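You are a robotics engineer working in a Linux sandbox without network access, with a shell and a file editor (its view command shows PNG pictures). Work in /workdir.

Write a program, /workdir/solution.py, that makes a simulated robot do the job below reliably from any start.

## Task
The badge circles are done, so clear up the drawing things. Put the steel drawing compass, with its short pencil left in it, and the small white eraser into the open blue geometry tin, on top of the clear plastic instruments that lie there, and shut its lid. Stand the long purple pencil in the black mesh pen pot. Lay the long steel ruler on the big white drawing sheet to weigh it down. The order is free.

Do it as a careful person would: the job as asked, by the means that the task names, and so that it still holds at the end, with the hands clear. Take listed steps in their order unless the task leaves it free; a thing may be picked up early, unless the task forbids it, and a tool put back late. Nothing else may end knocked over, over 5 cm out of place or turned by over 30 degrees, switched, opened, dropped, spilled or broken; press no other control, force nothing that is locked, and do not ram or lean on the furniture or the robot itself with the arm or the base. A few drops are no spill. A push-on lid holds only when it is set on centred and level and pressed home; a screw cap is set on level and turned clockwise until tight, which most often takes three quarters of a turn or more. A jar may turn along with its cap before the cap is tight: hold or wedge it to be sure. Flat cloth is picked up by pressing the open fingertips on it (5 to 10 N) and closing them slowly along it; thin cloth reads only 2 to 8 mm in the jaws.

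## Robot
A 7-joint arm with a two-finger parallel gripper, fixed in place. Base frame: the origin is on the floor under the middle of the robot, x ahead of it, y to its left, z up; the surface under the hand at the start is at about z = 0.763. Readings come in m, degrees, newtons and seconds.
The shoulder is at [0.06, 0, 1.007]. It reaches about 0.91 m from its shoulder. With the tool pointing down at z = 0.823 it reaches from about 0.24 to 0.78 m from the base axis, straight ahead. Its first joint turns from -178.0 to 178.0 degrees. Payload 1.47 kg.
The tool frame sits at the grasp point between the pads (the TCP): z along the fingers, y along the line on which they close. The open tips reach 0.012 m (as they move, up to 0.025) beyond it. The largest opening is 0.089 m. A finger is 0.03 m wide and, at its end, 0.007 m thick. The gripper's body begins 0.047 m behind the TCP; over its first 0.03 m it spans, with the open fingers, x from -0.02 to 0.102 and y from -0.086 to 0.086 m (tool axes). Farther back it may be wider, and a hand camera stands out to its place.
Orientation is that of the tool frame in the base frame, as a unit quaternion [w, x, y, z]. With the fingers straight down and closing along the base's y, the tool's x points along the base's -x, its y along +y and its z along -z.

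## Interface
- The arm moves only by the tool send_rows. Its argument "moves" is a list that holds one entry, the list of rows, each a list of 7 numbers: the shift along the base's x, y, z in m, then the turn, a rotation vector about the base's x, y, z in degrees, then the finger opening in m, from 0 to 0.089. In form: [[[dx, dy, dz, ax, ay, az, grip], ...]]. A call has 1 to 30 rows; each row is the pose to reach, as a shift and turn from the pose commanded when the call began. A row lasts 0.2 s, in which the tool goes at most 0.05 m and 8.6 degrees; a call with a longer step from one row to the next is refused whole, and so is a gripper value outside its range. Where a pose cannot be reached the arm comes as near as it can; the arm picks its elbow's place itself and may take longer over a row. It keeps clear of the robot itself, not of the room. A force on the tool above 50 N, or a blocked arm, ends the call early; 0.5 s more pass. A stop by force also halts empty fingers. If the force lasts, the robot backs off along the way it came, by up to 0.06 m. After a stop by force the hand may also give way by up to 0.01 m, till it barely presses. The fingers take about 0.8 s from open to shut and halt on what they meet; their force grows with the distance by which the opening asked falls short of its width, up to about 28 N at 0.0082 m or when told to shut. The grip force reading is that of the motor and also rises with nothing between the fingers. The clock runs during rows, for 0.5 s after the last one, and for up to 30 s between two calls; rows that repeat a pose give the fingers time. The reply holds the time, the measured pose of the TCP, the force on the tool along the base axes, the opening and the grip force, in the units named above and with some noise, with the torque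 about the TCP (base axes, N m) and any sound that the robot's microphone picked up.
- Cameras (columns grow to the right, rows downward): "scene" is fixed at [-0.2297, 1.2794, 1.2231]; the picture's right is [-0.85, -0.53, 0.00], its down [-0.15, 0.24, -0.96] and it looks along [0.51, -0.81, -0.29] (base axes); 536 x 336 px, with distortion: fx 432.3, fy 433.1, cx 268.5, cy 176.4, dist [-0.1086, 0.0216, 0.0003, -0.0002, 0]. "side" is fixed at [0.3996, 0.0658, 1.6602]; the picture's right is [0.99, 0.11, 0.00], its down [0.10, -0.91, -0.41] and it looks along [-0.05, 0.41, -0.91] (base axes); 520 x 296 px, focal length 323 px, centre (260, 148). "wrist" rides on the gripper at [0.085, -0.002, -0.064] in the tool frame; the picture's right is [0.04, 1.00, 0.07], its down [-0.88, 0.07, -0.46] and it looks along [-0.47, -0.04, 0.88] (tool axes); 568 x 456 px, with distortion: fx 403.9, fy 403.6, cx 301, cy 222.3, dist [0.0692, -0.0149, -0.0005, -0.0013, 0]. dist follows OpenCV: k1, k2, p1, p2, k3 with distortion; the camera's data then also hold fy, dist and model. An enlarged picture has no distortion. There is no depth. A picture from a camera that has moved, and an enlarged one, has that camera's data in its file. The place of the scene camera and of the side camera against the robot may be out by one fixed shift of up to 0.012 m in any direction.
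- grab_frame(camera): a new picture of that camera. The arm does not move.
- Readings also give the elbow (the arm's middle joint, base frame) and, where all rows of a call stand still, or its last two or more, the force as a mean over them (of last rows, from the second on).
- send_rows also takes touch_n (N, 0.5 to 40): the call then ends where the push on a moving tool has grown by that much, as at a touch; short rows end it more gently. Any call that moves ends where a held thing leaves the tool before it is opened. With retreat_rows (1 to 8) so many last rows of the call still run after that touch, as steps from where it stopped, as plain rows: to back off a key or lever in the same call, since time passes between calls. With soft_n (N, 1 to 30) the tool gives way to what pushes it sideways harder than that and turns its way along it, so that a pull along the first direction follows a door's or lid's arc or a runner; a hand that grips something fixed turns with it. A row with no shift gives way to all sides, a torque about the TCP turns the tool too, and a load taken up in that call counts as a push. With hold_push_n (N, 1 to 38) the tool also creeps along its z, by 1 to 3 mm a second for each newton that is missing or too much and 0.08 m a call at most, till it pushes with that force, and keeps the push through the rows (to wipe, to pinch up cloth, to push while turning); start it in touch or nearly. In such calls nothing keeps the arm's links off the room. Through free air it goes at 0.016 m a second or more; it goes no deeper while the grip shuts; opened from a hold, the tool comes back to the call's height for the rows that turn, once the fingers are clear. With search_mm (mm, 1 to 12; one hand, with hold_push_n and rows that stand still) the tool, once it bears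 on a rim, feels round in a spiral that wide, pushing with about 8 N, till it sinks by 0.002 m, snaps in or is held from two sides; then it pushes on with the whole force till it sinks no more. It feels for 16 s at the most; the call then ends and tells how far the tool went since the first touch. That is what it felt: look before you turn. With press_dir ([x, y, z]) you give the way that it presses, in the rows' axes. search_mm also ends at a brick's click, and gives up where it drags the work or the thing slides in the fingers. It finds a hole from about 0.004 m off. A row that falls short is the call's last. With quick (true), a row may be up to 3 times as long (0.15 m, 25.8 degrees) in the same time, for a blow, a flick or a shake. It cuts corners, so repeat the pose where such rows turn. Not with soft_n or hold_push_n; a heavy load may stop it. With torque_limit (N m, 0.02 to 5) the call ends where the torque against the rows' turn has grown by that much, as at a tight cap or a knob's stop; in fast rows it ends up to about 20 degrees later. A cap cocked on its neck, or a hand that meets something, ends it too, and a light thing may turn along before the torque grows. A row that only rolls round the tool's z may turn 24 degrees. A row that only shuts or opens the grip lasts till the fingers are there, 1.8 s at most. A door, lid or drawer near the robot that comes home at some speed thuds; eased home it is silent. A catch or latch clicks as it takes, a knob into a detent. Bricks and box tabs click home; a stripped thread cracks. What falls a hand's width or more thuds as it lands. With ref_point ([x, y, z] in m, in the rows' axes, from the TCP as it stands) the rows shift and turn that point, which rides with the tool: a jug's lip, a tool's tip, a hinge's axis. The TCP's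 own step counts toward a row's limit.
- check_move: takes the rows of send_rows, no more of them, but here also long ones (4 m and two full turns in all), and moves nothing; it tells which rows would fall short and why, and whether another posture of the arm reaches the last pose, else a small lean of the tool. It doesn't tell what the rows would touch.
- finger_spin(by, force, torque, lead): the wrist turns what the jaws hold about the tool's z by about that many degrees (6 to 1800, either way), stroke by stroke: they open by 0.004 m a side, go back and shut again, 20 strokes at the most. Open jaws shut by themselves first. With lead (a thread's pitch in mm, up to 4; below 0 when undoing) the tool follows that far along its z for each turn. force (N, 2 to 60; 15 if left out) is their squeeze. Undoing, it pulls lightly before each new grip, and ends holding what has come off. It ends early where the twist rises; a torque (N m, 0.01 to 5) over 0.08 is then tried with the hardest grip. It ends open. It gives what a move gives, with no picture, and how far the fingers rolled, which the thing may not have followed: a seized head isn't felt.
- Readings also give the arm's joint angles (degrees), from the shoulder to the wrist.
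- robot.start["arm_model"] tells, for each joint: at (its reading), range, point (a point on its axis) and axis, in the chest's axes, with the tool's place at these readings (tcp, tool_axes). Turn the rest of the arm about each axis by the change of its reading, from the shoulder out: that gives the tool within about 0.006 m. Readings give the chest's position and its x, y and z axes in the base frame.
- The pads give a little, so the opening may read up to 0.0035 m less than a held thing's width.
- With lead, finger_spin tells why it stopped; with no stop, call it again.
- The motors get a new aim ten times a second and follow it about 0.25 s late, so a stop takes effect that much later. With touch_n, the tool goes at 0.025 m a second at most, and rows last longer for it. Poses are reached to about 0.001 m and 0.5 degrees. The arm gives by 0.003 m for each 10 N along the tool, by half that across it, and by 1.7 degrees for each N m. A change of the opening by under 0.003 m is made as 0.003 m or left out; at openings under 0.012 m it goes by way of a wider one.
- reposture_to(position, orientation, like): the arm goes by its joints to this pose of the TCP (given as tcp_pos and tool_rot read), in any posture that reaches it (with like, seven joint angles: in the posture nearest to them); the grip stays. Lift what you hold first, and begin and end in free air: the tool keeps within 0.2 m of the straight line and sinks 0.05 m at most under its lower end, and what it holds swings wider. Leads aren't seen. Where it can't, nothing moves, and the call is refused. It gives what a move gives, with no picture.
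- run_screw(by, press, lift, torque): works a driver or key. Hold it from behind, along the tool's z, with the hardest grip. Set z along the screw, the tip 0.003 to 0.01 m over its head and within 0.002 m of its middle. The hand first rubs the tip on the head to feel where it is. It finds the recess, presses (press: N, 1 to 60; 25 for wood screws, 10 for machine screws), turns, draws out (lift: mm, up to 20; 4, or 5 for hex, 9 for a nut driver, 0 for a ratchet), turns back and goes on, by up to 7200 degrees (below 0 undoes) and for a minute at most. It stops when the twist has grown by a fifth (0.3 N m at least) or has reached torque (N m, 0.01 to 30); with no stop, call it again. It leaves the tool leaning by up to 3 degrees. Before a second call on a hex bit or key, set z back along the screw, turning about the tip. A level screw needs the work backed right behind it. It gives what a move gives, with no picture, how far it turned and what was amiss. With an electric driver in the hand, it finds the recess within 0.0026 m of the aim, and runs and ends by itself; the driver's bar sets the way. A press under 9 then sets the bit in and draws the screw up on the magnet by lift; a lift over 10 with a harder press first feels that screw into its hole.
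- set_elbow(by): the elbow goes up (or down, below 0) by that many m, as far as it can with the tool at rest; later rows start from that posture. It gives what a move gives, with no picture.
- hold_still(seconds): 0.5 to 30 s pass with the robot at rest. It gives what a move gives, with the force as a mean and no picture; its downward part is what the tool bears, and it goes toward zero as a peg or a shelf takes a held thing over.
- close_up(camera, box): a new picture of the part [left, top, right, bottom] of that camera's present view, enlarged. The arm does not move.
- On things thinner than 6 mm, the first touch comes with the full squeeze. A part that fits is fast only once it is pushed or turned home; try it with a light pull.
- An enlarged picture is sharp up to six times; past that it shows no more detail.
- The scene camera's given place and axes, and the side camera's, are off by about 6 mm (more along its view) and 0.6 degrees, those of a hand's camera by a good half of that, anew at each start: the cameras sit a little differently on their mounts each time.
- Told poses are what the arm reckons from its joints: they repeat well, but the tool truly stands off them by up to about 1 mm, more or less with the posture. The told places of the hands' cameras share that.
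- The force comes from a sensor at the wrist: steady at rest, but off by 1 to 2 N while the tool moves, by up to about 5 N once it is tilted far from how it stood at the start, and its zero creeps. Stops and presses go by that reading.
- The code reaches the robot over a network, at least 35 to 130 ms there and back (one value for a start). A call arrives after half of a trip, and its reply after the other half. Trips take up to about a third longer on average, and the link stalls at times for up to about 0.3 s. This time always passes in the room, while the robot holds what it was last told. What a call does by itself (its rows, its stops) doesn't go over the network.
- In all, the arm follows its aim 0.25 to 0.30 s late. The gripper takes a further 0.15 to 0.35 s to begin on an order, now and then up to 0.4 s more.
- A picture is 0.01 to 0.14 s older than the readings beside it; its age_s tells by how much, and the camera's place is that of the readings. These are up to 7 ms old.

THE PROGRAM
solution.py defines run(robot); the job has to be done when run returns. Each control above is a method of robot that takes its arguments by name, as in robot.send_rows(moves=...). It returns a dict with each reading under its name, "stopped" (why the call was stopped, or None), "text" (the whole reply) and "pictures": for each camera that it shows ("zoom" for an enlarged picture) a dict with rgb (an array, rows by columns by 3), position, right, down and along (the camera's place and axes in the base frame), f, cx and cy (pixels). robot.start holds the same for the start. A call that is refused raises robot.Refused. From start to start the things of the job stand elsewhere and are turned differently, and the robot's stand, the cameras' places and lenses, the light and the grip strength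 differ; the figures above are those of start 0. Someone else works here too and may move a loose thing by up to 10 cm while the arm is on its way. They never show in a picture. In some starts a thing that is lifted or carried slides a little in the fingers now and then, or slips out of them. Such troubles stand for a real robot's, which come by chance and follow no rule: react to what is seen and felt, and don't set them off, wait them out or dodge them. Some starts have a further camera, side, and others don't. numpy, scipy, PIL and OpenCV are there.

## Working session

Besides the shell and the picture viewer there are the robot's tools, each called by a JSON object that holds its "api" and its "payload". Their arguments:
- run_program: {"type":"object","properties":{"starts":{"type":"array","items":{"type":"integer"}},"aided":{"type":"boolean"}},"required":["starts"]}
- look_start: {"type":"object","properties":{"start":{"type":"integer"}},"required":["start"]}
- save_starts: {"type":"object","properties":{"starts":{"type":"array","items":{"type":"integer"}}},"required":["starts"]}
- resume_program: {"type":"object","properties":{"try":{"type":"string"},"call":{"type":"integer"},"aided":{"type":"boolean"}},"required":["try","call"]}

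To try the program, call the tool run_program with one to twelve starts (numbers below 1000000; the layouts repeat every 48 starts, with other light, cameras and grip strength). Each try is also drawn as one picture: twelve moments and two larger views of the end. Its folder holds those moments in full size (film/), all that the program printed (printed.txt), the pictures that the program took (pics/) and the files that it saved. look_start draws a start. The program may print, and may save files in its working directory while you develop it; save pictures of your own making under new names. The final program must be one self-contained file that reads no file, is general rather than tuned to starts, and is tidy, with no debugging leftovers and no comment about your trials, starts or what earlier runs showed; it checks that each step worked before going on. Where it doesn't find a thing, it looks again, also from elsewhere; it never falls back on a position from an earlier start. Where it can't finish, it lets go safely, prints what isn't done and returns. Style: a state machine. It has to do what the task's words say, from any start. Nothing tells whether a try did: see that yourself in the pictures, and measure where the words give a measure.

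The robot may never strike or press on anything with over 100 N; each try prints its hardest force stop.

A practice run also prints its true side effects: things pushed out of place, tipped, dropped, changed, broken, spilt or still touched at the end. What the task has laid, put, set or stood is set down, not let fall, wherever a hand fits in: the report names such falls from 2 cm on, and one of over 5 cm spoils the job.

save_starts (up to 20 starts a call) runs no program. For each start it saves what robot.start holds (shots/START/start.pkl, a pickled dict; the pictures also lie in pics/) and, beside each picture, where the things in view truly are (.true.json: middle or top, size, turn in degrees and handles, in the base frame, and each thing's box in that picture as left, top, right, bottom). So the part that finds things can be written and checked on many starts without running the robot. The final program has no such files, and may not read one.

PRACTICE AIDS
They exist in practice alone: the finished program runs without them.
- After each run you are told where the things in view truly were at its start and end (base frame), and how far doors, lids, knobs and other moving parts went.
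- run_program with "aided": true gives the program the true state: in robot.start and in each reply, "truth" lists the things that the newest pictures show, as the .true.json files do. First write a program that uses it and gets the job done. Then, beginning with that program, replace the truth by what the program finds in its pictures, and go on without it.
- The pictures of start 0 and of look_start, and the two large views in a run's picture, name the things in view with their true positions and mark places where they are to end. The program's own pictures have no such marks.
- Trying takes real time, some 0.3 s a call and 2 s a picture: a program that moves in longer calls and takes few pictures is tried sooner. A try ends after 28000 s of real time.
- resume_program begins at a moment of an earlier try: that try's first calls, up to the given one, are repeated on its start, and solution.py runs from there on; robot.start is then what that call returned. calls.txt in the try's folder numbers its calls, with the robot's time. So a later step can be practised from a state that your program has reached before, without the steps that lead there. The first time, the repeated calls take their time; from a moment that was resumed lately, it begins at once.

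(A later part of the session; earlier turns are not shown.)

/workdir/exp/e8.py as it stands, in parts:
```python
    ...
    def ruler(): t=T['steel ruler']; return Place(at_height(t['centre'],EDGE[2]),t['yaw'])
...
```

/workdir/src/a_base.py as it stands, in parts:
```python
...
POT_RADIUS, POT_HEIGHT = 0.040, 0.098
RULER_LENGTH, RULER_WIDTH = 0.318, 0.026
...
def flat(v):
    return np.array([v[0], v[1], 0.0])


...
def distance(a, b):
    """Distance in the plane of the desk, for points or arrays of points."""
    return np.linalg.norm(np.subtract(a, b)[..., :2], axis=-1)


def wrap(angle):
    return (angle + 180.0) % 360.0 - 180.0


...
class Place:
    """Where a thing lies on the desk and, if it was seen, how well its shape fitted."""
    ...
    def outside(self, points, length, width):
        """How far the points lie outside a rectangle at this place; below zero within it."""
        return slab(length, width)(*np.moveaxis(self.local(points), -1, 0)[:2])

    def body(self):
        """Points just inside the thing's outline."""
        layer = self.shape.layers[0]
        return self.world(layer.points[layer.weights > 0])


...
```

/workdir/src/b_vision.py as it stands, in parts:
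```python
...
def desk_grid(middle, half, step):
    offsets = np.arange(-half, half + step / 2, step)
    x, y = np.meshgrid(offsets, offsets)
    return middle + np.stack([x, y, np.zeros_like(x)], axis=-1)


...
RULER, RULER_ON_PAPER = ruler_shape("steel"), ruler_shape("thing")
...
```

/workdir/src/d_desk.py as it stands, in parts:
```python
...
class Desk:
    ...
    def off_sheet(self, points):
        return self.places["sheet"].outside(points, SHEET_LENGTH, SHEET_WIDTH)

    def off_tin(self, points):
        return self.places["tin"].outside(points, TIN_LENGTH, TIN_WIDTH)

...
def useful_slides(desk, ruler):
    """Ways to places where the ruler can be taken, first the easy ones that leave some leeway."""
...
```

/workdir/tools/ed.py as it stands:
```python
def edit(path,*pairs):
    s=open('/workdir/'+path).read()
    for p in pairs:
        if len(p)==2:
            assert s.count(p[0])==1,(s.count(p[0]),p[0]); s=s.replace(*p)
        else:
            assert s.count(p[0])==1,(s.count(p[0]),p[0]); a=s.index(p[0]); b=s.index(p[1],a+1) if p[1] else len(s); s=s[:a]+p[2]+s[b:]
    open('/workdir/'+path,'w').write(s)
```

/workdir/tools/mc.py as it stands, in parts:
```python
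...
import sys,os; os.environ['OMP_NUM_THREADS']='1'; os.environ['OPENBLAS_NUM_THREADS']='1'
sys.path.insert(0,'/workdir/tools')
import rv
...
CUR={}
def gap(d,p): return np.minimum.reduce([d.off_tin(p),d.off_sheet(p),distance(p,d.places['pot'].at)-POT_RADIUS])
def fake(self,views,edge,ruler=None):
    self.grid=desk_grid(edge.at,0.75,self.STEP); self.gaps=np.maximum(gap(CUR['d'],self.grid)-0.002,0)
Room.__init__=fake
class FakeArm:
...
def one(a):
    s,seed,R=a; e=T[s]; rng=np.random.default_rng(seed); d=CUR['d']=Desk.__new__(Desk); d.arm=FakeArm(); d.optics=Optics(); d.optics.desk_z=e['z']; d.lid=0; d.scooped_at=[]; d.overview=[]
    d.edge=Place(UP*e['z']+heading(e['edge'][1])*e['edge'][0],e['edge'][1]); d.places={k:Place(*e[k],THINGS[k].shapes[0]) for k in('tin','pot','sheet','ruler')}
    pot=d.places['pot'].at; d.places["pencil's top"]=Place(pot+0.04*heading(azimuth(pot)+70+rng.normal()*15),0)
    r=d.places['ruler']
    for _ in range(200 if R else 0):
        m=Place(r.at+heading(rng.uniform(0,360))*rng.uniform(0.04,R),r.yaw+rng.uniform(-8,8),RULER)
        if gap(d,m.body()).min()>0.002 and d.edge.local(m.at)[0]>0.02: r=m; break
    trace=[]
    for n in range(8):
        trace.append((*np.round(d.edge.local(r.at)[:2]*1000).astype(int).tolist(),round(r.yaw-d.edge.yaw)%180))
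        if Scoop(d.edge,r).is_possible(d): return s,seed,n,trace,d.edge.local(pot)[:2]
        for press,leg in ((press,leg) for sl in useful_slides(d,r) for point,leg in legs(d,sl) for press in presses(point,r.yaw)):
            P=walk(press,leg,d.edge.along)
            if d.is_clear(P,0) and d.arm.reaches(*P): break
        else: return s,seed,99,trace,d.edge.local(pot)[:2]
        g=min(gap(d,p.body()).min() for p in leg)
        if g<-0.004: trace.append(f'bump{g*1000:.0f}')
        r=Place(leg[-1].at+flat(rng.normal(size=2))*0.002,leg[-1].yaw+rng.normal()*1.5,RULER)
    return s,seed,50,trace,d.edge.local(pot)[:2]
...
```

View /workdir/tmp/m.png

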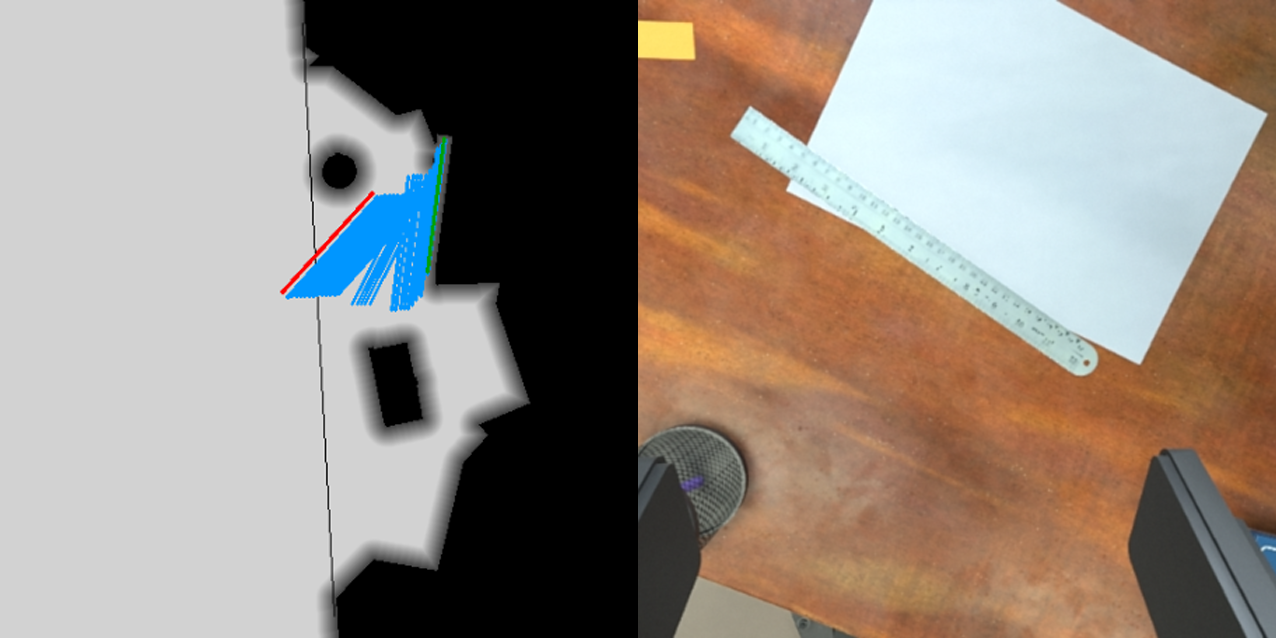

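```bash
cd /workdir && sed -n '/STATE flatten_ruler/,$p' runs/047_start259/log.txt | head -8 | cut -c1-200
cat > /tmp/ed1.py <<'E'
import sys; sys.path.insert(0,'/workdir/tools')
from ed import edit
edit('tools/mc.py',
('''    trace=[]
''','''    if os.environ.get('SLIP'):
        a=next(useful_slides(d,d.places['ruler']))[-1]; sh=d.places['sheet']; y1=min(sh.yaw+np.array([33,147,213,327]),key=lambda y:abs(wrap(y-a.yaw)))
        for _ in range(500):
            t=rng.uniform(0.3,1); b=min(1,5*(1-t))
            r=Place(a.at*(1-t)+sh.at*t+d.edge.across*b*rng.uniform(-.16,.16)+flat(rng.normal(size=2))*0.015,a.yaw+wrap(y1-a.yaw)*t+b*rng.choice([0,0,20,-20,40,-40])+rng.normal()*6,RULER)
            B=r.body()
            if min(d.off_tin(B).min(),distance(B,pot).min()-POT_RADIUS)>0.005 and np.mean(d.off_sheet(B)<0)<float(os.environ['SLIP']): break
    trace=[]
'''),
('for n in range(8):','for n in range(12):'),
('''    self.grid=desk_grid(edge.at,0.75,self.STEP); self.gaps=np.maximum(gap(CUR['d'],self.grid)-0.002,0)
''','''    self.grid=desk_grid(edge.at,0.75,self.STEP); taken=gap(CUR['d'],self.grid)<0.002
    if ruler: taken&=ruler.outside(self.grid,RULER_LENGTH,RULER_WIDTH)>0.005
    self.gaps=distance_transform_edt(~taken)*self.STEP
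'''),
('d.overview=[]','d.overview=[]; d.view=None'),
('''        g=min(gap(d,p.body()).min() for p in leg)
''','''        g=min(gap(d,p.body()).min() for p in leg)-min(0,gap(d,r.body()).min())
        g=min(g,min(min(d.off_tin(p.body()).min(),distance(p.body(),pot).min()-POT_RADIUS) for p in leg))
'''))
E
python3 /tmp/ed1.py && time SLIP=0.75 python3 tools/mc.py 3 0 | cut -c1-260
```

```text
[219 424s] STATE flatten_ruler ruler
[220 424s]    unreachable would fall short: row 2, 3, 4 (row 2: the arm is stretched; short by 0.009 m and 0.0 degrees; another posture of the arm reaches the last pose)
[221 424s]    unreachable would fall short: row 3, 4 (row 3: the arm is stretched; short by 0.013 m and 0.0 degrees; another posture of the arm reaches the last pose)
[222 424s]    unreachable would fall short: row 2, 3 (row 2: the arm is stretched; short by 0.05 m and 1.0 degrees; another posture of the arm reaches the last pose)
[222 424s] PRINT ruler: the hand cannot pass over it
[222 424s] STATE recover ruler
[223 426s]    . send_rows 1  [0.3856, 0.6081, 1.1083] w 0.0888 f [0.6, 0.8, -0.4]   q [61, 22, 2, 76, -1, 54, 1]  
[223 426s] STATE choose ruler
Still running in the background as job /tmp/bash_jobs.1000/3b83684b961f (pid 16220).
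```

```bash
cat /tmp/bash_jobs.1000/3b83684b961f/stdout | tail -30; cat /tmp/bash_jobs.1000/3b83684b961f/rc; cd /workdir; wc -l src/*; ls runs | tail -15
```

```text
[219 424s] STATE flatten_ruler ruler
[220 424s]    unreachable would fall short: row 2, 3, 4 (row 2: the arm is stretched; short by 0.009 m and 0.0 degrees; another posture of the arm reaches the last pose)
[221 424s]    unreachable would fall short: row 3, 4 (row 3: the arm is stretched; short by 0.013 m and 0.0 degrees; another posture of the arm reaches the last pose)
[222 424s]    unreachable would fall short: row 2, 3 (row 2: the arm is stretched; short by 0.05 m and 1.0 degrees; another posture of the arm reaches the last pose)
[222 424s] PRINT ruler: the hand cannot pass over it
[222 424s] STATE recover ruler
[223 426s]    . send_rows 1  [0.3856, 0.6081, 1.1083] w 0.0888 f [0.6, 0.8, -0.4]   q [61, 22, 2, 76, -1, 54, 1]  
[223 426s] STATE choose ruler
  172 src/a_base.py
  409 src/b_vision.py
  127 src/c_arm.py
  353 src/d_desk.py
  466 src/e_job.py
 1527 total
046_start256
046_start257
046_start258
047_start259
047_start260
047_start261
047_start262
047_start263
047_start264
047_start265
047_start266
047_start267
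047_start268
047_start269
047_start270cat: /tmp/bash_jobs.1000/3b83684b961f/rc: No such file or directory
```

```bash
cd /workdir; cat src/d_desk.py
```

```text
# ---------------------------------------------------------------------- desk

# A fit has to reach near_score close to where the thing was last, far_score elsewhere, and
# glimpse_score in the part that the camera sees from close by.
# To measure a thing, the camera looks down from look_height on its point aim.
Thing = namedtuple("Thing", "shapes near_score far_score glimpse_score look_height aim",
                   defaults=[(0, 0, 0)])
THINGS = {"tin": Thing([TIN, SHUT_TIN], 0.54, 0.58, 0.6, 0.36, (0, -0.045, 0)),
          "pot": Thing([POT], 0.36, 0.42, None, 0.36),
          "compass": Thing(COMPASSES, 0.45, 0.55, 0.35, 0.28, (0.035, 0, 0)),
          "eraser": Thing([ERASER], 0.65, 0.8, 0.35, 0.28),
          "pencil": Thing([PENCIL], 0.5, 0.6, 0.5, 0.30),
          "ruler": Thing([RULER, RULER_ON_PAPER], 0.45, 0.5, 0.35, 0.42),
          "sheet": Thing([SHEET], 0.6, 0.6, 0.7, 0.44)}


class Desk:
    """What is known of the desk and the things on it, and the looking that finds it out."""

    def __init__(self, arm):
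        self.arm, self.optics = arm, Optics()
        self.places = {}
        self.missed_at = {}             # places at which things seemed to be gone
        self.scooped_at = []            # points at which the hand has tried to take the ruler
        self.lid = 0                    # opening angle of the tin's lid
        self.load = np.empty((0, 3))    # points of what the hand holds, in the tool frame
        self.view, self.overview = None, []
        # The near edge, with its x into the desk. Until it is seen, the hand shows that way.
        self.edge = Place(SHOULDER, azimuth(arm.pose.tcp))

    @property
    def z(self):
        return self.optics.desk_z

    def heights(self, points, margin):
        """How high things stand within a margin around each of the points."""
        heights = np.zeros(len(points))
        if "tin" in self.places:
            x, y, _ = self.places["tin"].local(points).T
            heights[slab(TIN_LENGTH, TIN_WIDTH)(x, y) < margin] = TIN_HEIGHT
            lean = -TIN_WIDTH * cos(self.lid)
            lid = slab(TIN_LENGTH, abs(lean) + 0.01)(x, y - (TIN_WIDTH + lean) / 2)
            heights[lid < margin] = TIN_HEIGHT + (TIN_WIDTH + 0.01) * sin(self.lid)
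        for name, radius, top in (("pot", POT_RADIUS, POT_HEIGHT),
                                  ("pencil's top", 0.026, PENCIL_LENGTH)):
            if name in self.places:
                near = distance(points, self.places[name].at) < radius + margin
                heights = np.maximum(heights, near * (top + 0.005))
        return heights

    def is_clear(self, poses, opening):
        """Whether the hand above its fingers keeps off the tall things in these poses."""
        points = np.vstack([pose.world(hand_points(opening)[4:]) for pose in poses])
        heights = self.heights(points, 0.012)
        return np.all((heights == 0) | (points[:, 2] > self.z + heights))

    def lifts(self, route):
        """How far each pose has to be raised for the hand and its load to pass over things."""
        body = np.vstack([hand_points(max(self.arm.opening, self.arm.grip)), self.load])
        points = np.vstack([pose.world(body) for pose in route])
        heights = self.heights(points, 0.03)
        lacking = self.z + heights + np.where(heights > 0, 0.033, 0.018) - points[:, 2]
        return maximum_filter1d(lacking.reshape(len(route), -1).max(axis=1, initial=0.0), 3)

    def travel(self, *poses):
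        """Takes the hand and its load through the poses, over whatever stands in the way."""
        route = swing(self.arm.pose, *poses)
        self.arm.move(*map(Pose.raised, route, self.lifts(route)), poses[-1])

    def carry_low(self, goal):
        """Takes the ruler to a pose, between the tall things rather than over them.

        Its free end is held up on the way, as it may sag in the jaws."""
        direct = [pose.turned(pose.tcp, np.cross(pose.axes[:, 0], UP), 11)
                  for pose in swing(self.arm.pose, goal)]
        bends = direct[len(direct) // 5], direct[-len(direct) // 6]
        ways = [[pose.turned(pose.tcp, UP, angle).shifted(self.edge.across * aside)
                 for pose in bends] + direct[-1:]
                for aside, angle in product(np.linspace(-0.16, 0.16, 9), (0, 20, -20, 40, -40))]
        ways.sort(key=lambda way: np.sum(self.lifts(swing(self.arm.pose, *way)) + 0.004))
        self.travel(*next((way for way in ways if self.arm.reaches(*way)), [goal.raised(0.05)]))
        self.arm.move(goal, step=0.01)

    def look(self):
        self.view = View(self.arm.picture(), self.optics, self.arm.pose, self.arm.opening)
        return self.view

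    def look_at(self, point, height, swivel=0.0):
        """Looks down on a point, or obliquely at it where the arm cannot get over it."""
        angle, radius = azimuth(point), distance(point, SHOULDER) - 0.03
        stand = np.clip(radius, 0.40, 0.74)
        axes = tool(angle + swivel, 28 + bearing([height, radius - stand]))
        goal = pose_with(CAMERA, SHOULDER + heading(angle) * stand + UP * (self.z + height), axes)
        if not len(self.load):
            self.arm.grip = WIDE_OPEN
        self._straighten_if_high(goal)
        self.travel(goal)
        self._straighten_if_high(goal)
        return self.look()

    def _straighten_if_high(self, goal):
        if not len(self.load) and min(goal.tcp[2], self.arm.pose.tcp[2]) > self.z + 0.225:
            self.arm.straighten(goal)

    def sweep(self, radius, angles):
        """Takes a new overview from high above, at these angles from the way into the desk."""
        self.overview = [self.look_at(SHOULDER + heading(self.edge.yaw + angle) * radius, 0.55)
                         for angle in angles]

    def holds(self, points):
        """Which of the points lie on the part of the desk that is within reach."""
        return (self.edge.local(points)[..., 0] > 0) & (distance(points, SHOULDER) < 0.9)

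    def off_sheet(self, points):
        return self.places["sheet"].outside(points, SHEET_LENGTH, SHEET_WIDTH)

    def off_tin(self, points):
        return self.places["tin"].outside(points, TIN_LENGTH, TIN_WIDTH)

    def spot_in_overview(self, name, avoid=SHOULDER):
        """The likeliest place of a thing on the desk, away from a point to avoid."""
        middle = at_height(np.mean([view.told_place for view in self.overview], axis=0), self.z)
        return best_of(search(self.overview, shape, middle, 0.55,
                              lambda grid: self.holds(grid) & (distance(grid, avoid) > 0.1))
                       for shape in THINGS[name].shapes)

    def _guesses(self, name):
        """Where to look for a thing, and the score it needs there."""
        thing = THINGS[name]
        if name in self.places:
            yield self.places[name], thing.near_score
        else:
            yield self.spot_in_overview(name), thing.far_score
        for radius, angles in ((0.62, (35, 10, -15, -40)), (0.46, (-50, -20, 15, 50))):
            self.sweep(radius, angles)
            likeliest = self.spot_in_overview(name)
            yield likeliest, thing.far_score
            yield self.spot_in_overview(name, avoid=likeliest.at), thing.far_score

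    def locate(self, name):
        """Finds a thing and measures its place from close above."""
        thing = THINGS[name]
        for guess, needed in self._guesses(name):
            aside = np.zeros(3)
            for side in (1, -1, 1):
                inward = self.edge.along * max(0.1 - self.edge.local(guess.at)[0], 0)
                self.look_at(guess.world(thing.aim) + inward + aside, thing.look_height)
                place = self.seek(name, guess.at, 0.13)
                if place.score > 0.7 * needed and distance(place.at, guess.at) > 0.04:
                    guess, aside = place, np.zeros(3)
                elif place.score > needed:
                    self.note(name, place, self.view)
                    return self.places[name]
                else:
                    aside = heading(azimuth(guess.at) + 90 * side) * 0.06
        raise Setback(f"the {name} is not to be seen")

    def seek(self, name, point, radius):
        """The likeliest place of a thing near a point, in the newest view."""
        return best_of(search([self.view], shape, at_height(point, self.z), radius, self.holds)
                       for shape in THINGS[name].shapes)

    def note(self, name, place, view):
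        if name == "tin":
            self.lid = 0 if place.shape is SHUT_TIN else lid_angle(view, place)
        # A shut tin does not show its hinge, which is on the side where it was before.
        if place.shape is SHUT_TIN and place.along @ self.places.get(name, place).along < 0:
            place = Place(place.at, place.yaw + 180, SHUT_TIN, place.score)
        self.places[name] = place

    def confirm(self, name):
        """Makes sure, from where the hand is, that a thing on the desk has not been moved."""
        known = self.places[name]
        if name != "tin" and self.off_tin(known.body()).min() < 0:
            return
        place = fit([self.look()], known)
        along, across, _ = np.abs(known.local(place.at))
        if place.score < THINGS[name].glimpse_score * place.seen or along > 0.015 or across > 0.005:
            self.miss(name)

    def miss(self, name):
        """Reports a thing as moved, unless it seemed so before and was found there again."""
        before, self.missed_at[name] = self.missed_at.get(name), self.places[name]
        if not before or distance(before.at, self.places[name].at) > 0.005:
            raise Moved(f"the {name} is no longer where it was")

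    def bare_spot(self):
        """The middle of the widest patch of bare desk within easy reach."""
        room = Room(self.overview, self.edge)
        gaps = np.minimum(room.gaps, self.edge.local(room.grid)[..., 0] - 0.04)
        best = np.argmax(gaps * (np.abs(distance(room.grid, SHOULDER) - 0.54) < 0.09))
        return at_height(room.grid.reshape(-1, 3)[best], self.z)

    def survey(self):
        """Finds the tall things, the desk's height and edge, and the errors of the camera."""
        for radius, angles in ((0.45, (-15, 15)), (0.58, (43, 17, -9, -35))):
            self.sweep(radius, angles)
            self.edge = desk_edge(self.overview, self.z)
        self.optics.white = paper_colour(self.overview, self.spot_in_overview("sheet"))
        calibrate(self.optics, self.overview, 0.01)
        for name in ("tin", "pot"):
            place = self.spot_in_overview(name)
            self.note(name, place, min(self.overview,
                                       key=lambda view: distance(view.told_place, place.at)))
        spot = self.bare_spot()
        low_views = [self.look_at(spot, 0.26, swivel) for swivel in (70, -70)]
        calibrate(self.optics, self.overview + low_views, 0.01)

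        self.arm.grip = 0.02
        self.travel(pose_with((0, 0, tip_reach(0.02)), at_height(spot, self.z + 0.03),
                              tool(azimuth(spot))))
        if not self.arm.feel_down(0.06, 3, step=0.0015):
            raise Setback("the fingers did not meet the desk")
        self.optics.desk_z = self.arm.pose.tcp[2] - tip_reach(self.arm.opening) - 0.0005
        self.arm.rise(0.04)
        calibrate(self.optics, self.overview + low_views, 0.0001)
        self.edge = desk_edge(self.overview, self.z)


# --------------------------------------------------------------------- ruler

JUT_DEPTH = 0.032       # how far inside the edge the ruler's middle stays when its end juts out
SCOOP_PITCH, SCOOP_OPENING = 32, 0.045


class Scoop:
    """How the hand takes the ruler by the end that juts over the desk's edge."""

    def __init__(self, edge, ruler, spare=0.0):
        """With spare, the hand's route takes that much more room than it needs."""
        self.ruler = ruler = Place(ruler.at, ruler.yaw + 180 * (ruler.along @ edge.along > 0), RULER)
        slant, square = ruler.across @ edge.along, max(-ruler.along @ edge.along, 0.01)
        to_air = (edge.local(ruler.at)[0] + 0.024 * abs(slant) + 0.007) / square
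        self.reach, self.side = max(to_air + FINGER_HALF_WIDTH, 0.075), -1 if slant > 0 else 1
        grip = self.pose(ruler, SCOOP_PITCH, 0.023).raised(-0.007)
        beside = grip.shifted(self.side * ruler.across * (0.045 + spare) - UP * spare / 3)
        self.route = [self.pose(ruler).raised(0.045), beside.raised(0.05), beside, grip]
        self.wrist_room = distance(grip.world([0, 0, -0.25]), SHOULDER) - 0.15 - spare

    def pose(self, ruler, pitch=80, depth=0.028):
        """The pose with the jaws on the ruler's faces and its far edge at depth past the TCP."""
        z = -self.side * ruler.across * cos(pitch) - UP * sin(pitch)
        axes = np.column_stack([-ruler.along, np.cross(ruler.along, z), z])
        far_edge = ruler.world([self.reach, -self.side * RULER_WIDTH / 2, 0])
        return pose_with((0, 0, depth), far_edge, axes)

    def is_possible(self, desk):
        tries = sum(distance(point, self.ruler.at) < 0.02 for point in desk.scooped_at)
        return (self.reach < 0.13 and self.wrist_room > 0 and tries < 2
                and desk.is_clear(self.route, SCOOP_OPENING) and desk.arm.reaches(*self.route))


def slides(desk, ruler):
    """Ways to slide the ruler past other things until it juts over the edge, easiest first.

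    Yields each way, a list of places, with its effort."""
    cell, twist = 0.01, 15
    room = Room(desk.overview, desk.edge, ruler)
    depths, offsets = JUT_DEPTH + cell * np.arange(45), cell * np.arange(-60, 61)
    middles = desk.edge.world(lattice(depths, offsets, [0])).reshape(len(depths), -1, 3)
    yaws = desk.edge.yaw + np.arange(0, 180, twist)
    spine = np.linspace(-0.5, 0.5, 31) * (RULER_LENGTH - 0.012)
    gaps = np.array([room.around(middles[..., None, :] + np.outer(spine, heading(yaw))).min(axis=2)
                     for yaw in yaws]) - RULER_WIDTH / 2
    from_arm, from_pot = distance(middles, SHOULDER), distance(middles, desk.places["pot"].at)
    toll = (1 + 10 * ramp(gaps, 0.02, 0.004) + 200 * ramp(gaps, 0.004, -0.012)
            + 50 * ramp(from_pot, 0.14, 0.08) + 200 * (np.abs(from_arm - 0.46) > 0.24))
    turning_toll = 20 * ramp(from_pot, 0.19, 0.14)

    def place_of(node):
        return Place(middles[node[1:]], yaws[node[0]], RULER)

    nearest = distance(middles, ruler.at).argmin()
    first = (round((ruler.yaw - yaws[0]) / twist) % len(yaws), *divmod(int(nearest), len(offsets)))
    yaws[first[0]] = ruler.yaw
    moves = [(0, i, j, np.hypot(i, j)) for i, j in product((-1, 0, 1), repeat=2) if i or j]
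    moves += [(-1, 0, 0, 6), (1, 0, 0, 6)]
    queue, came_from = [(0.0, first, first)], {}
    while queue:
        effort, node, before = heapq.heappop(queue)
        if node in came_from:
            continue
        came_from[node] = before
        if node[1] == 0 and node[2] % 3 == 0 and 0.6 < abs(cos(node[0] * twist)) < 0.9:
            way = [node]
            while way[-1] != first:
                way.append(came_from[way[-1]])
            yield [ruler] + [place_of(step) for step in reversed(way)], effort
        for k, i, j, length in moves:
            after = ((node[0] + k) % len(yaws), node[1] + i, node[2] + j)
            if 0 <= after[1] < len(depths) and 0 <= after[2] < len(offsets):
                price = toll[after] + abs(k) * turning_toll[after[1:]]
                heapq.heappush(queue, (effort + length * price, after, node))


def useful_slides(desk, ruler):
    """Ways to places where the ruler can be taken, first the easy ones that leave some leeway."""
    def cost(option):
        (way, effort), leeway = option
        cramped = max(0.06 - Scoop(desk.edge, way[-1]).wrist_room, 0)
        return effort + 500 * cramped - 400 * leeway

    for (way, _), leeway in sorted(product(slides(desk, ruler), (1, 0.3)), key=cost):
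        ends = (Place(way[-1].at, way[-1].yaw + error * leeway) for error in (-6, 6))
        if all(Scoop(desk.edge, end, spare=0.015 * leeway).is_possible(desk) for end in ends):
            yield way


def legs(desk, way):
    """Where to press on the ruler and how much of its way to lead it, the most useful first.

    Pressed off its middle it cannot be turned, but that keeps the hand away from tall things
    and the load off the sheet or the tin, which would come along."""
    def is_firm(point):
        return desk.edge.local(point)[0] > 0.01 and desk.off_sheet(point) > RULER_WIDTH / 2

    ruler, body = way[0], way[0].body()
    parts = [way[:3 + int(share * len(way))] for share in (1, 0.7, 0.4, 0.2)]
    straight = list(takewhile(lambda place: place.yaw == ruler.yaw, way[:10]))
    spots = list(lattice((0, 0.09, -0.09, 0.13, -0.13), [0], [0]))
    propped = body[np.minimum(desk.off_sheet(body), desk.off_tin(body)) < 0]
    if len(propped):
        spots.sort(key=lambda spot: -distance(ruler.world(spot), propped).min())
    for spot in spots:
        for part in [straight] if spot.any() else parts:
            leg = list(takewhile(lambda place: is_firm(place.world(spot)), part))
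            if len(leg) >= min(3, len(way)):
                yield ruler.world(spot), leg


def presses(point, yaw):
    """Poses of shut fingers that stand on a point: upright, or slanting where it is far off."""
    if distance(point, SHOULDER) > 0.69:
        return [pose_with((-FINGER_HALF_WIDTH, 0, tip_reach(0)), point, tool(azimuth(point), 22))]
    yaws = [yaw + angle for angle in np.arange(0, 360, 22.5) if angle % 180]
    return [pose_with((0, 0, tip_reach(0)), point, tool(yaw)) for yaw in outward_first(yaws, point)]


def walk(press, way, inward):
    """Poses of fingers that press on the ruler and lead it along a way.

    A ruler under the fingers turns only about one of its ends, so each turn is made
    half about one end and half about the other, and a little too far, as the ruler lags."""
    poses = [press]
    for start, goal in zip(way, way[1:]):
        angle = 1.12 * wrap(2 * (goal.yaw - start.yaw)) / 2
        bulge = start.across * np.copysign(0.23 * sin(angle / 2), start.across @ inward)
        halfway = Place((start.at + goal.at) / 2 + bulge, start.yaw + angle / 2)
        poses += [poses[-1].carried(start, step)
                  for step in (halfway, Place(goal.at, start.yaw + angle))]
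    return poses
```

```bash
cd /workdir; cat src/a_base.py src/c_arm.py
```

```text
"""Clears up the drawing things on the desk.

The compass and the eraser go into the geometry tin and its lid is shut, the
long pencil is stood in the pen pot, and the steel ruler is laid on the sheet.
Things are found with the wrist camera, heights by touch.
Lengths are in metres and angles in degrees, in the base frame.
"""
import heapq
from collections import Counter, namedtuple
from contextlib import suppress
from itertools import combinations, product, takewhile

import cv2
import numpy as np
from scipy.ndimage import distance_transform_edt, map_coordinates, maximum_filter1d
from scipy.optimize import minimize
from scipy.spatial.transform import Rotation

UP = np.array([0.0, 0.0, 1.0])
SHOULDER = np.array([0.06, 0.0, 0.0])   # foot of the arm's first axis
ROUGH_DESK_Z = 0.763                    # only until the desk has been measured
CAMERA = (0.085, 0.0, -0.064)           # about where it sits in the tool frame
FINGER_HALF_WIDTH = 0.015
WIDE_OPEN = 0.089
STRAIGHT_ELBOW = 23                     # reading of the fourth joint with the arm stretched
EMPTY = 0.00015                         # shut fingers read less than this

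TIN_LENGTH, TIN_WIDTH, TIN_HEIGHT = 0.190, 0.088, 0.022
POT_RADIUS, POT_HEIGHT = 0.040, 0.098
RULER_LENGTH, RULER_WIDTH = 0.318, 0.026
SHEET_LENGTH, SHEET_WIDTH = 0.297, 0.210
PENCIL_LENGTH = 0.165


# ------------------------------------------------------------------ geometry

def unit(v):
    return np.asarray(v, float) / np.linalg.norm(v)


def flat(v):
    return np.array([v[0], v[1], 0.0])


def at_height(p, z):
    return np.array([p[0], p[1], z])


def cos(angle):
    return np.cos(np.radians(angle))


def sin(angle):
    return np.sin(np.radians(angle))


def heading(angle):
    return np.array([cos(angle), sin(angle), 0.0])


def bearing(v):
    return float(np.degrees(np.arctan2(v[1], v[0])))


def azimuth(p):
    return bearing(p - SHOULDER)


def distance(a, b):
    """Distance in the plane of the desk, for points or arrays of points."""
    return np.linalg.norm(np.subtract(a, b)[..., :2], axis=-1)


def wrap(angle):
    return (angle + 180.0) % 360.0 - 180.0


def turn(axis, angle):
    return cv2.Rodrigues(unit(axis) * np.radians(angle))[0]


def tool(yaw, pitch=0.0):
    """Fingers down and the camera towards yaw; pitch swings the tips that way."""
    x = heading(yaw)
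    return np.column_stack([x, np.cross(x, UP), -UP]) @ turn([0, 1, 0], pitch)


def outward_first(yaws, point):
    """The yaws, beginning with those that leave the wrist least twisted over a point."""
    return sorted(yaws, key=lambda yaw: abs(wrap(yaw - azimuth(point))))


def tip_reach(opening):
    """How far the fingertips reach past the TCP; their links swing on an arc."""
    return np.sqrt(0.055 ** 2 - (opening / 2 - 0.009) ** 2) - 0.030


def lattice(xs, ys, zs):
    return np.array(list(product(xs, ys, zs)), float)


def slab(length, width):
    """Signed distance from a rectangle."""
    return lambda x, y: np.maximum(np.abs(x) - length / 2, np.abs(y) - width / 2)


class Place:
    """Where a thing lies on the desk and, if it was seen, how well its shape fitted."""

    def __init__(self, at, yaw, shape=None, score=0.0, seen=1.0):
        self.at, self.yaw = np.asarray(at, float), yaw
        self.shape, self.score, self.seen = shape, score, seen
        self.along, self.across = heading(yaw), heading(yaw + 90)
        self.axes = np.array([self.along, self.across, UP])

    def world(self, points):
        return self.at + np.asarray(points, float) @ self.axes

    def local(self, points):
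        return (np.asarray(points, float) - self.at) @ self.axes.T

    def outside(self, points, length, width):
        """How far the points lie outside a rectangle at this place; below zero within it."""
        return slab(length, width)(*np.moveaxis(self.local(points), -1, 0)[:2])

    def body(self):
        """Points just inside the thing's outline."""
        layer = self.shape.layers[0]
        return self.world(layer.points[layer.weights > 0])


class Pose(namedtuple("Pose", "tcp axes")):
    """A pose of the tool; the columns of axes are its x, y and z."""

    def world(self, points):
        return self.tcp + np.asarray(points, float) @ self.axes.T

    def local(self, points):
        return (np.asarray(points, float) - self.tcp) @ self.axes

    def shifted(self, shift):
        return Pose(self.tcp + shift, self.axes)

    def raised(self, height):
        return self.shifted(UP * height)

    def turned(self, centre, axis, angle):
        rotation = turn(axis, angle)
        return Pose(centre + rotation @ (self.tcp - centre), rotation @ self.axes)

    def carried(self, start, goal):
        """The pose that goes along with a thing from one place to another."""
        return self.turned(start.at, UP, goal.yaw - start.yaw).shifted(goal.at - start.at)


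def pose_with(tool_point, point, axes):
    """The pose with these axes that puts a point of the tool at a point of the room."""
    return Pose(point - axes @ np.asarray(tool_point, float), axes)


class Setback(Exception):
    """A step did not go as it should."""


class Stuck(Setback):
    """The arm stopped short of a pose although it met nothing."""


class Moved(Setback):
    """A thing is no longer where it was seen."""


# ----------------------------------------------------------------------- arm

def hand_points(opening):
    """Points on the outside of the hand, in the tool frame: tips, links, camera, box and body."""
    gap = opening / 2
    return np.vstack([
        lattice((-0.015, 0.015), (-gap - 0.007, gap + 0.007), [tip_reach(opening)]),
        lattice((-0.02, 0.02), (-gap - 0.046, -gap - 0.02, gap + 0.02, gap + 0.046), [-0.035]),
        lattice((0.06, 0.105), (-0.045, 0, 0.045), (-0.047, -0.09)),
        lattice([-0.055], (-0.04, 0, 0.04), (-0.075, -0.115)),
        lattice((-0.045, 0.045), (-0.045, 0.045), (-0.16, -0.2, -0.24))])


def swing(*poses):
    """A route through the poses that leads round the first axis and keeps the wrist off its stop."""
    def polar(pose):
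        angle = azimuth(pose.tcp)
        attitude = Rotation.from_matrix(turn(UP, -angle) @ pose.axes @ tool(0).T)
        return np.array([angle, distance(pose.tcp, SHOULDER), pose.tcp[2],
                         *attitude.as_euler("XYZ", degrees=True)])

    def pose_of(angle, radius, z, *attitude):
        rotation = Rotation.from_euler("XYZ", attitude, degrees=True).as_matrix()
        return Pose(SHOULDER + heading(angle) * radius + UP * z,
                    turn(UP, angle) @ rotation @ tool(0))

    route = []
    for start, goal in zip(poses, poses[1:]):
        first, last = polar(start), polar(goal)
        count = max(np.linalg.norm(goal.tcp - start.tcp) / 0.025, np.abs(last - first).max() / 6)
        route += [pose_of(*values) for values in np.linspace(first, last, int(count) + 2)]
    return route


def between(start, goal):
    """The shift and the turn, as a rotation vector, that lead from one pose to another."""
    spin = Rotation.from_matrix(goal.axes @ start.axes.T).as_rotvec(degrees=True)
    return goal.tcp - start.tcp, spin


class Arm:
    """Moves the tool through poses and keeps the newest readings."""

    def __init__(self, robot):
        self.robot, self.grip = robot, WIDE_OPEN
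        self.felt_slip = self.heard_click = False
        self._note(robot.start)

    def _note(self, reply):
        axes = Rotation.from_quat(np.roll(reply["tool_rot"], -1)).as_matrix()
        self.pose = Pose(np.array(reply["tcp_pos"], float), axes)
        self.opening, self.force = reply["grip_width"], np.array(reply["force"], float)
        self.joints = list(reply["joint angles"])
        self.stopped = reply.get("stopped") or ""
        self.felt_slip |= "left the tool" in self.stopped
        self.heard_click |= "click" in reply.get("text", "")

    def _row(self, pose):
        return [float(value) for value in (*np.concatenate(between(self.pose, pose)), self.grip)]

    def _send(self, poses, step, **stops):
        path = [self.pose]
        for goal in poses:
            start = path[-1]
            shift, spin = between(start, goal)
            count = int(max(np.linalg.norm(shift) / step, np.linalg.norm(spin) / 6.5)) + 1
            path += [Pose(start.tcp + shift * part,
                          Rotation.from_rotvec(spin * part, degrees=True).as_matrix() @ start.axes)
                     for part in np.arange(1, count + 1) / count]
        for first in range(1, len(path), 30):
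            if not self.is_at(path[first - 1], 0.008, 2):
                return
            rows = [self._row(pose) for pose in path[first:first + 30]]
            self._note(self.robot.send_rows(moves=[rows], **stops))
            if self.stopped:
                return

    def is_at(self, pose, slack, angle_slack):
        shift, spin = between(self.pose, pose)
        return np.linalg.norm(shift) < slack and np.linalg.norm(spin) < angle_slack

    def gets_to(self, *poses, step=0.04, **stops):
        """Goes through the poses in straight lines, a step in each row; tells if it arrives."""
        self._send(poses, step, **stops)
        return not self.stopped and self.is_at(poses[-1], 0.008, 4)

    def move(self, *poses, **how):
        if self.gets_to(*poses, **how):
            return
        if self.stopped:
            raise Setback(f"the arm was {self.stopped}")
        raise Stuck("a pose is out of reach")

    def feel_down(self, depth, force, step=0.001):
        """Lowers the tool slowly until it pushes with that force; tells whether it does."""
        self._send([self.pose.raised(-depth)], step, touch_n=force)
        return "force" in self.stopped

    def rise(self, height, step=0.01):
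        self._send([self.pose.raised(height)], step)

        self.grip = opening
        self._send([self.pose], 1)

    def reaches(self, *poses):
        """Whether the arm can swing to the first pose and go on, without being stretched."""
        route = swing(self.pose, poses[0])[5::8]
        for pose in poses:
            spare = 0.012 if distance(pose.tcp, SHOULDER) > 0.55 else 0.0
            route.append(pose.shifted(heading(azimuth(pose.tcp)) * spare))
        return "would fall short" not in self.robot.check_move(moves=[list(map(self._row, route))])

    def straighten(self, pose):
        """If the upper arm is twisted or the elbow has sunk, goes to the pose in a plain posture."""
        if abs(self.joints[2]) + abs(self.joints[4]) > 20 or self.joints[3] < STRAIGHT_ELBOW:
            quaternion = np.roll(Rotation.from_matrix(pose.axes).as_quat(), 1)
            with suppress(self.robot.Refused):
                self._note(self.robot.reposture_to(
                    position=pose.tcp.tolist(), orientation=quaternion.tolist(),
                    like=[azimuth(pose.tcp), 0, 0, 100, 0, 60, 0]))

    def picture(self):
        self._send([self.pose] * 2, 1)
        return self.robot.grab_frame(camera="wrist")["pictures"]["wrist"]
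```

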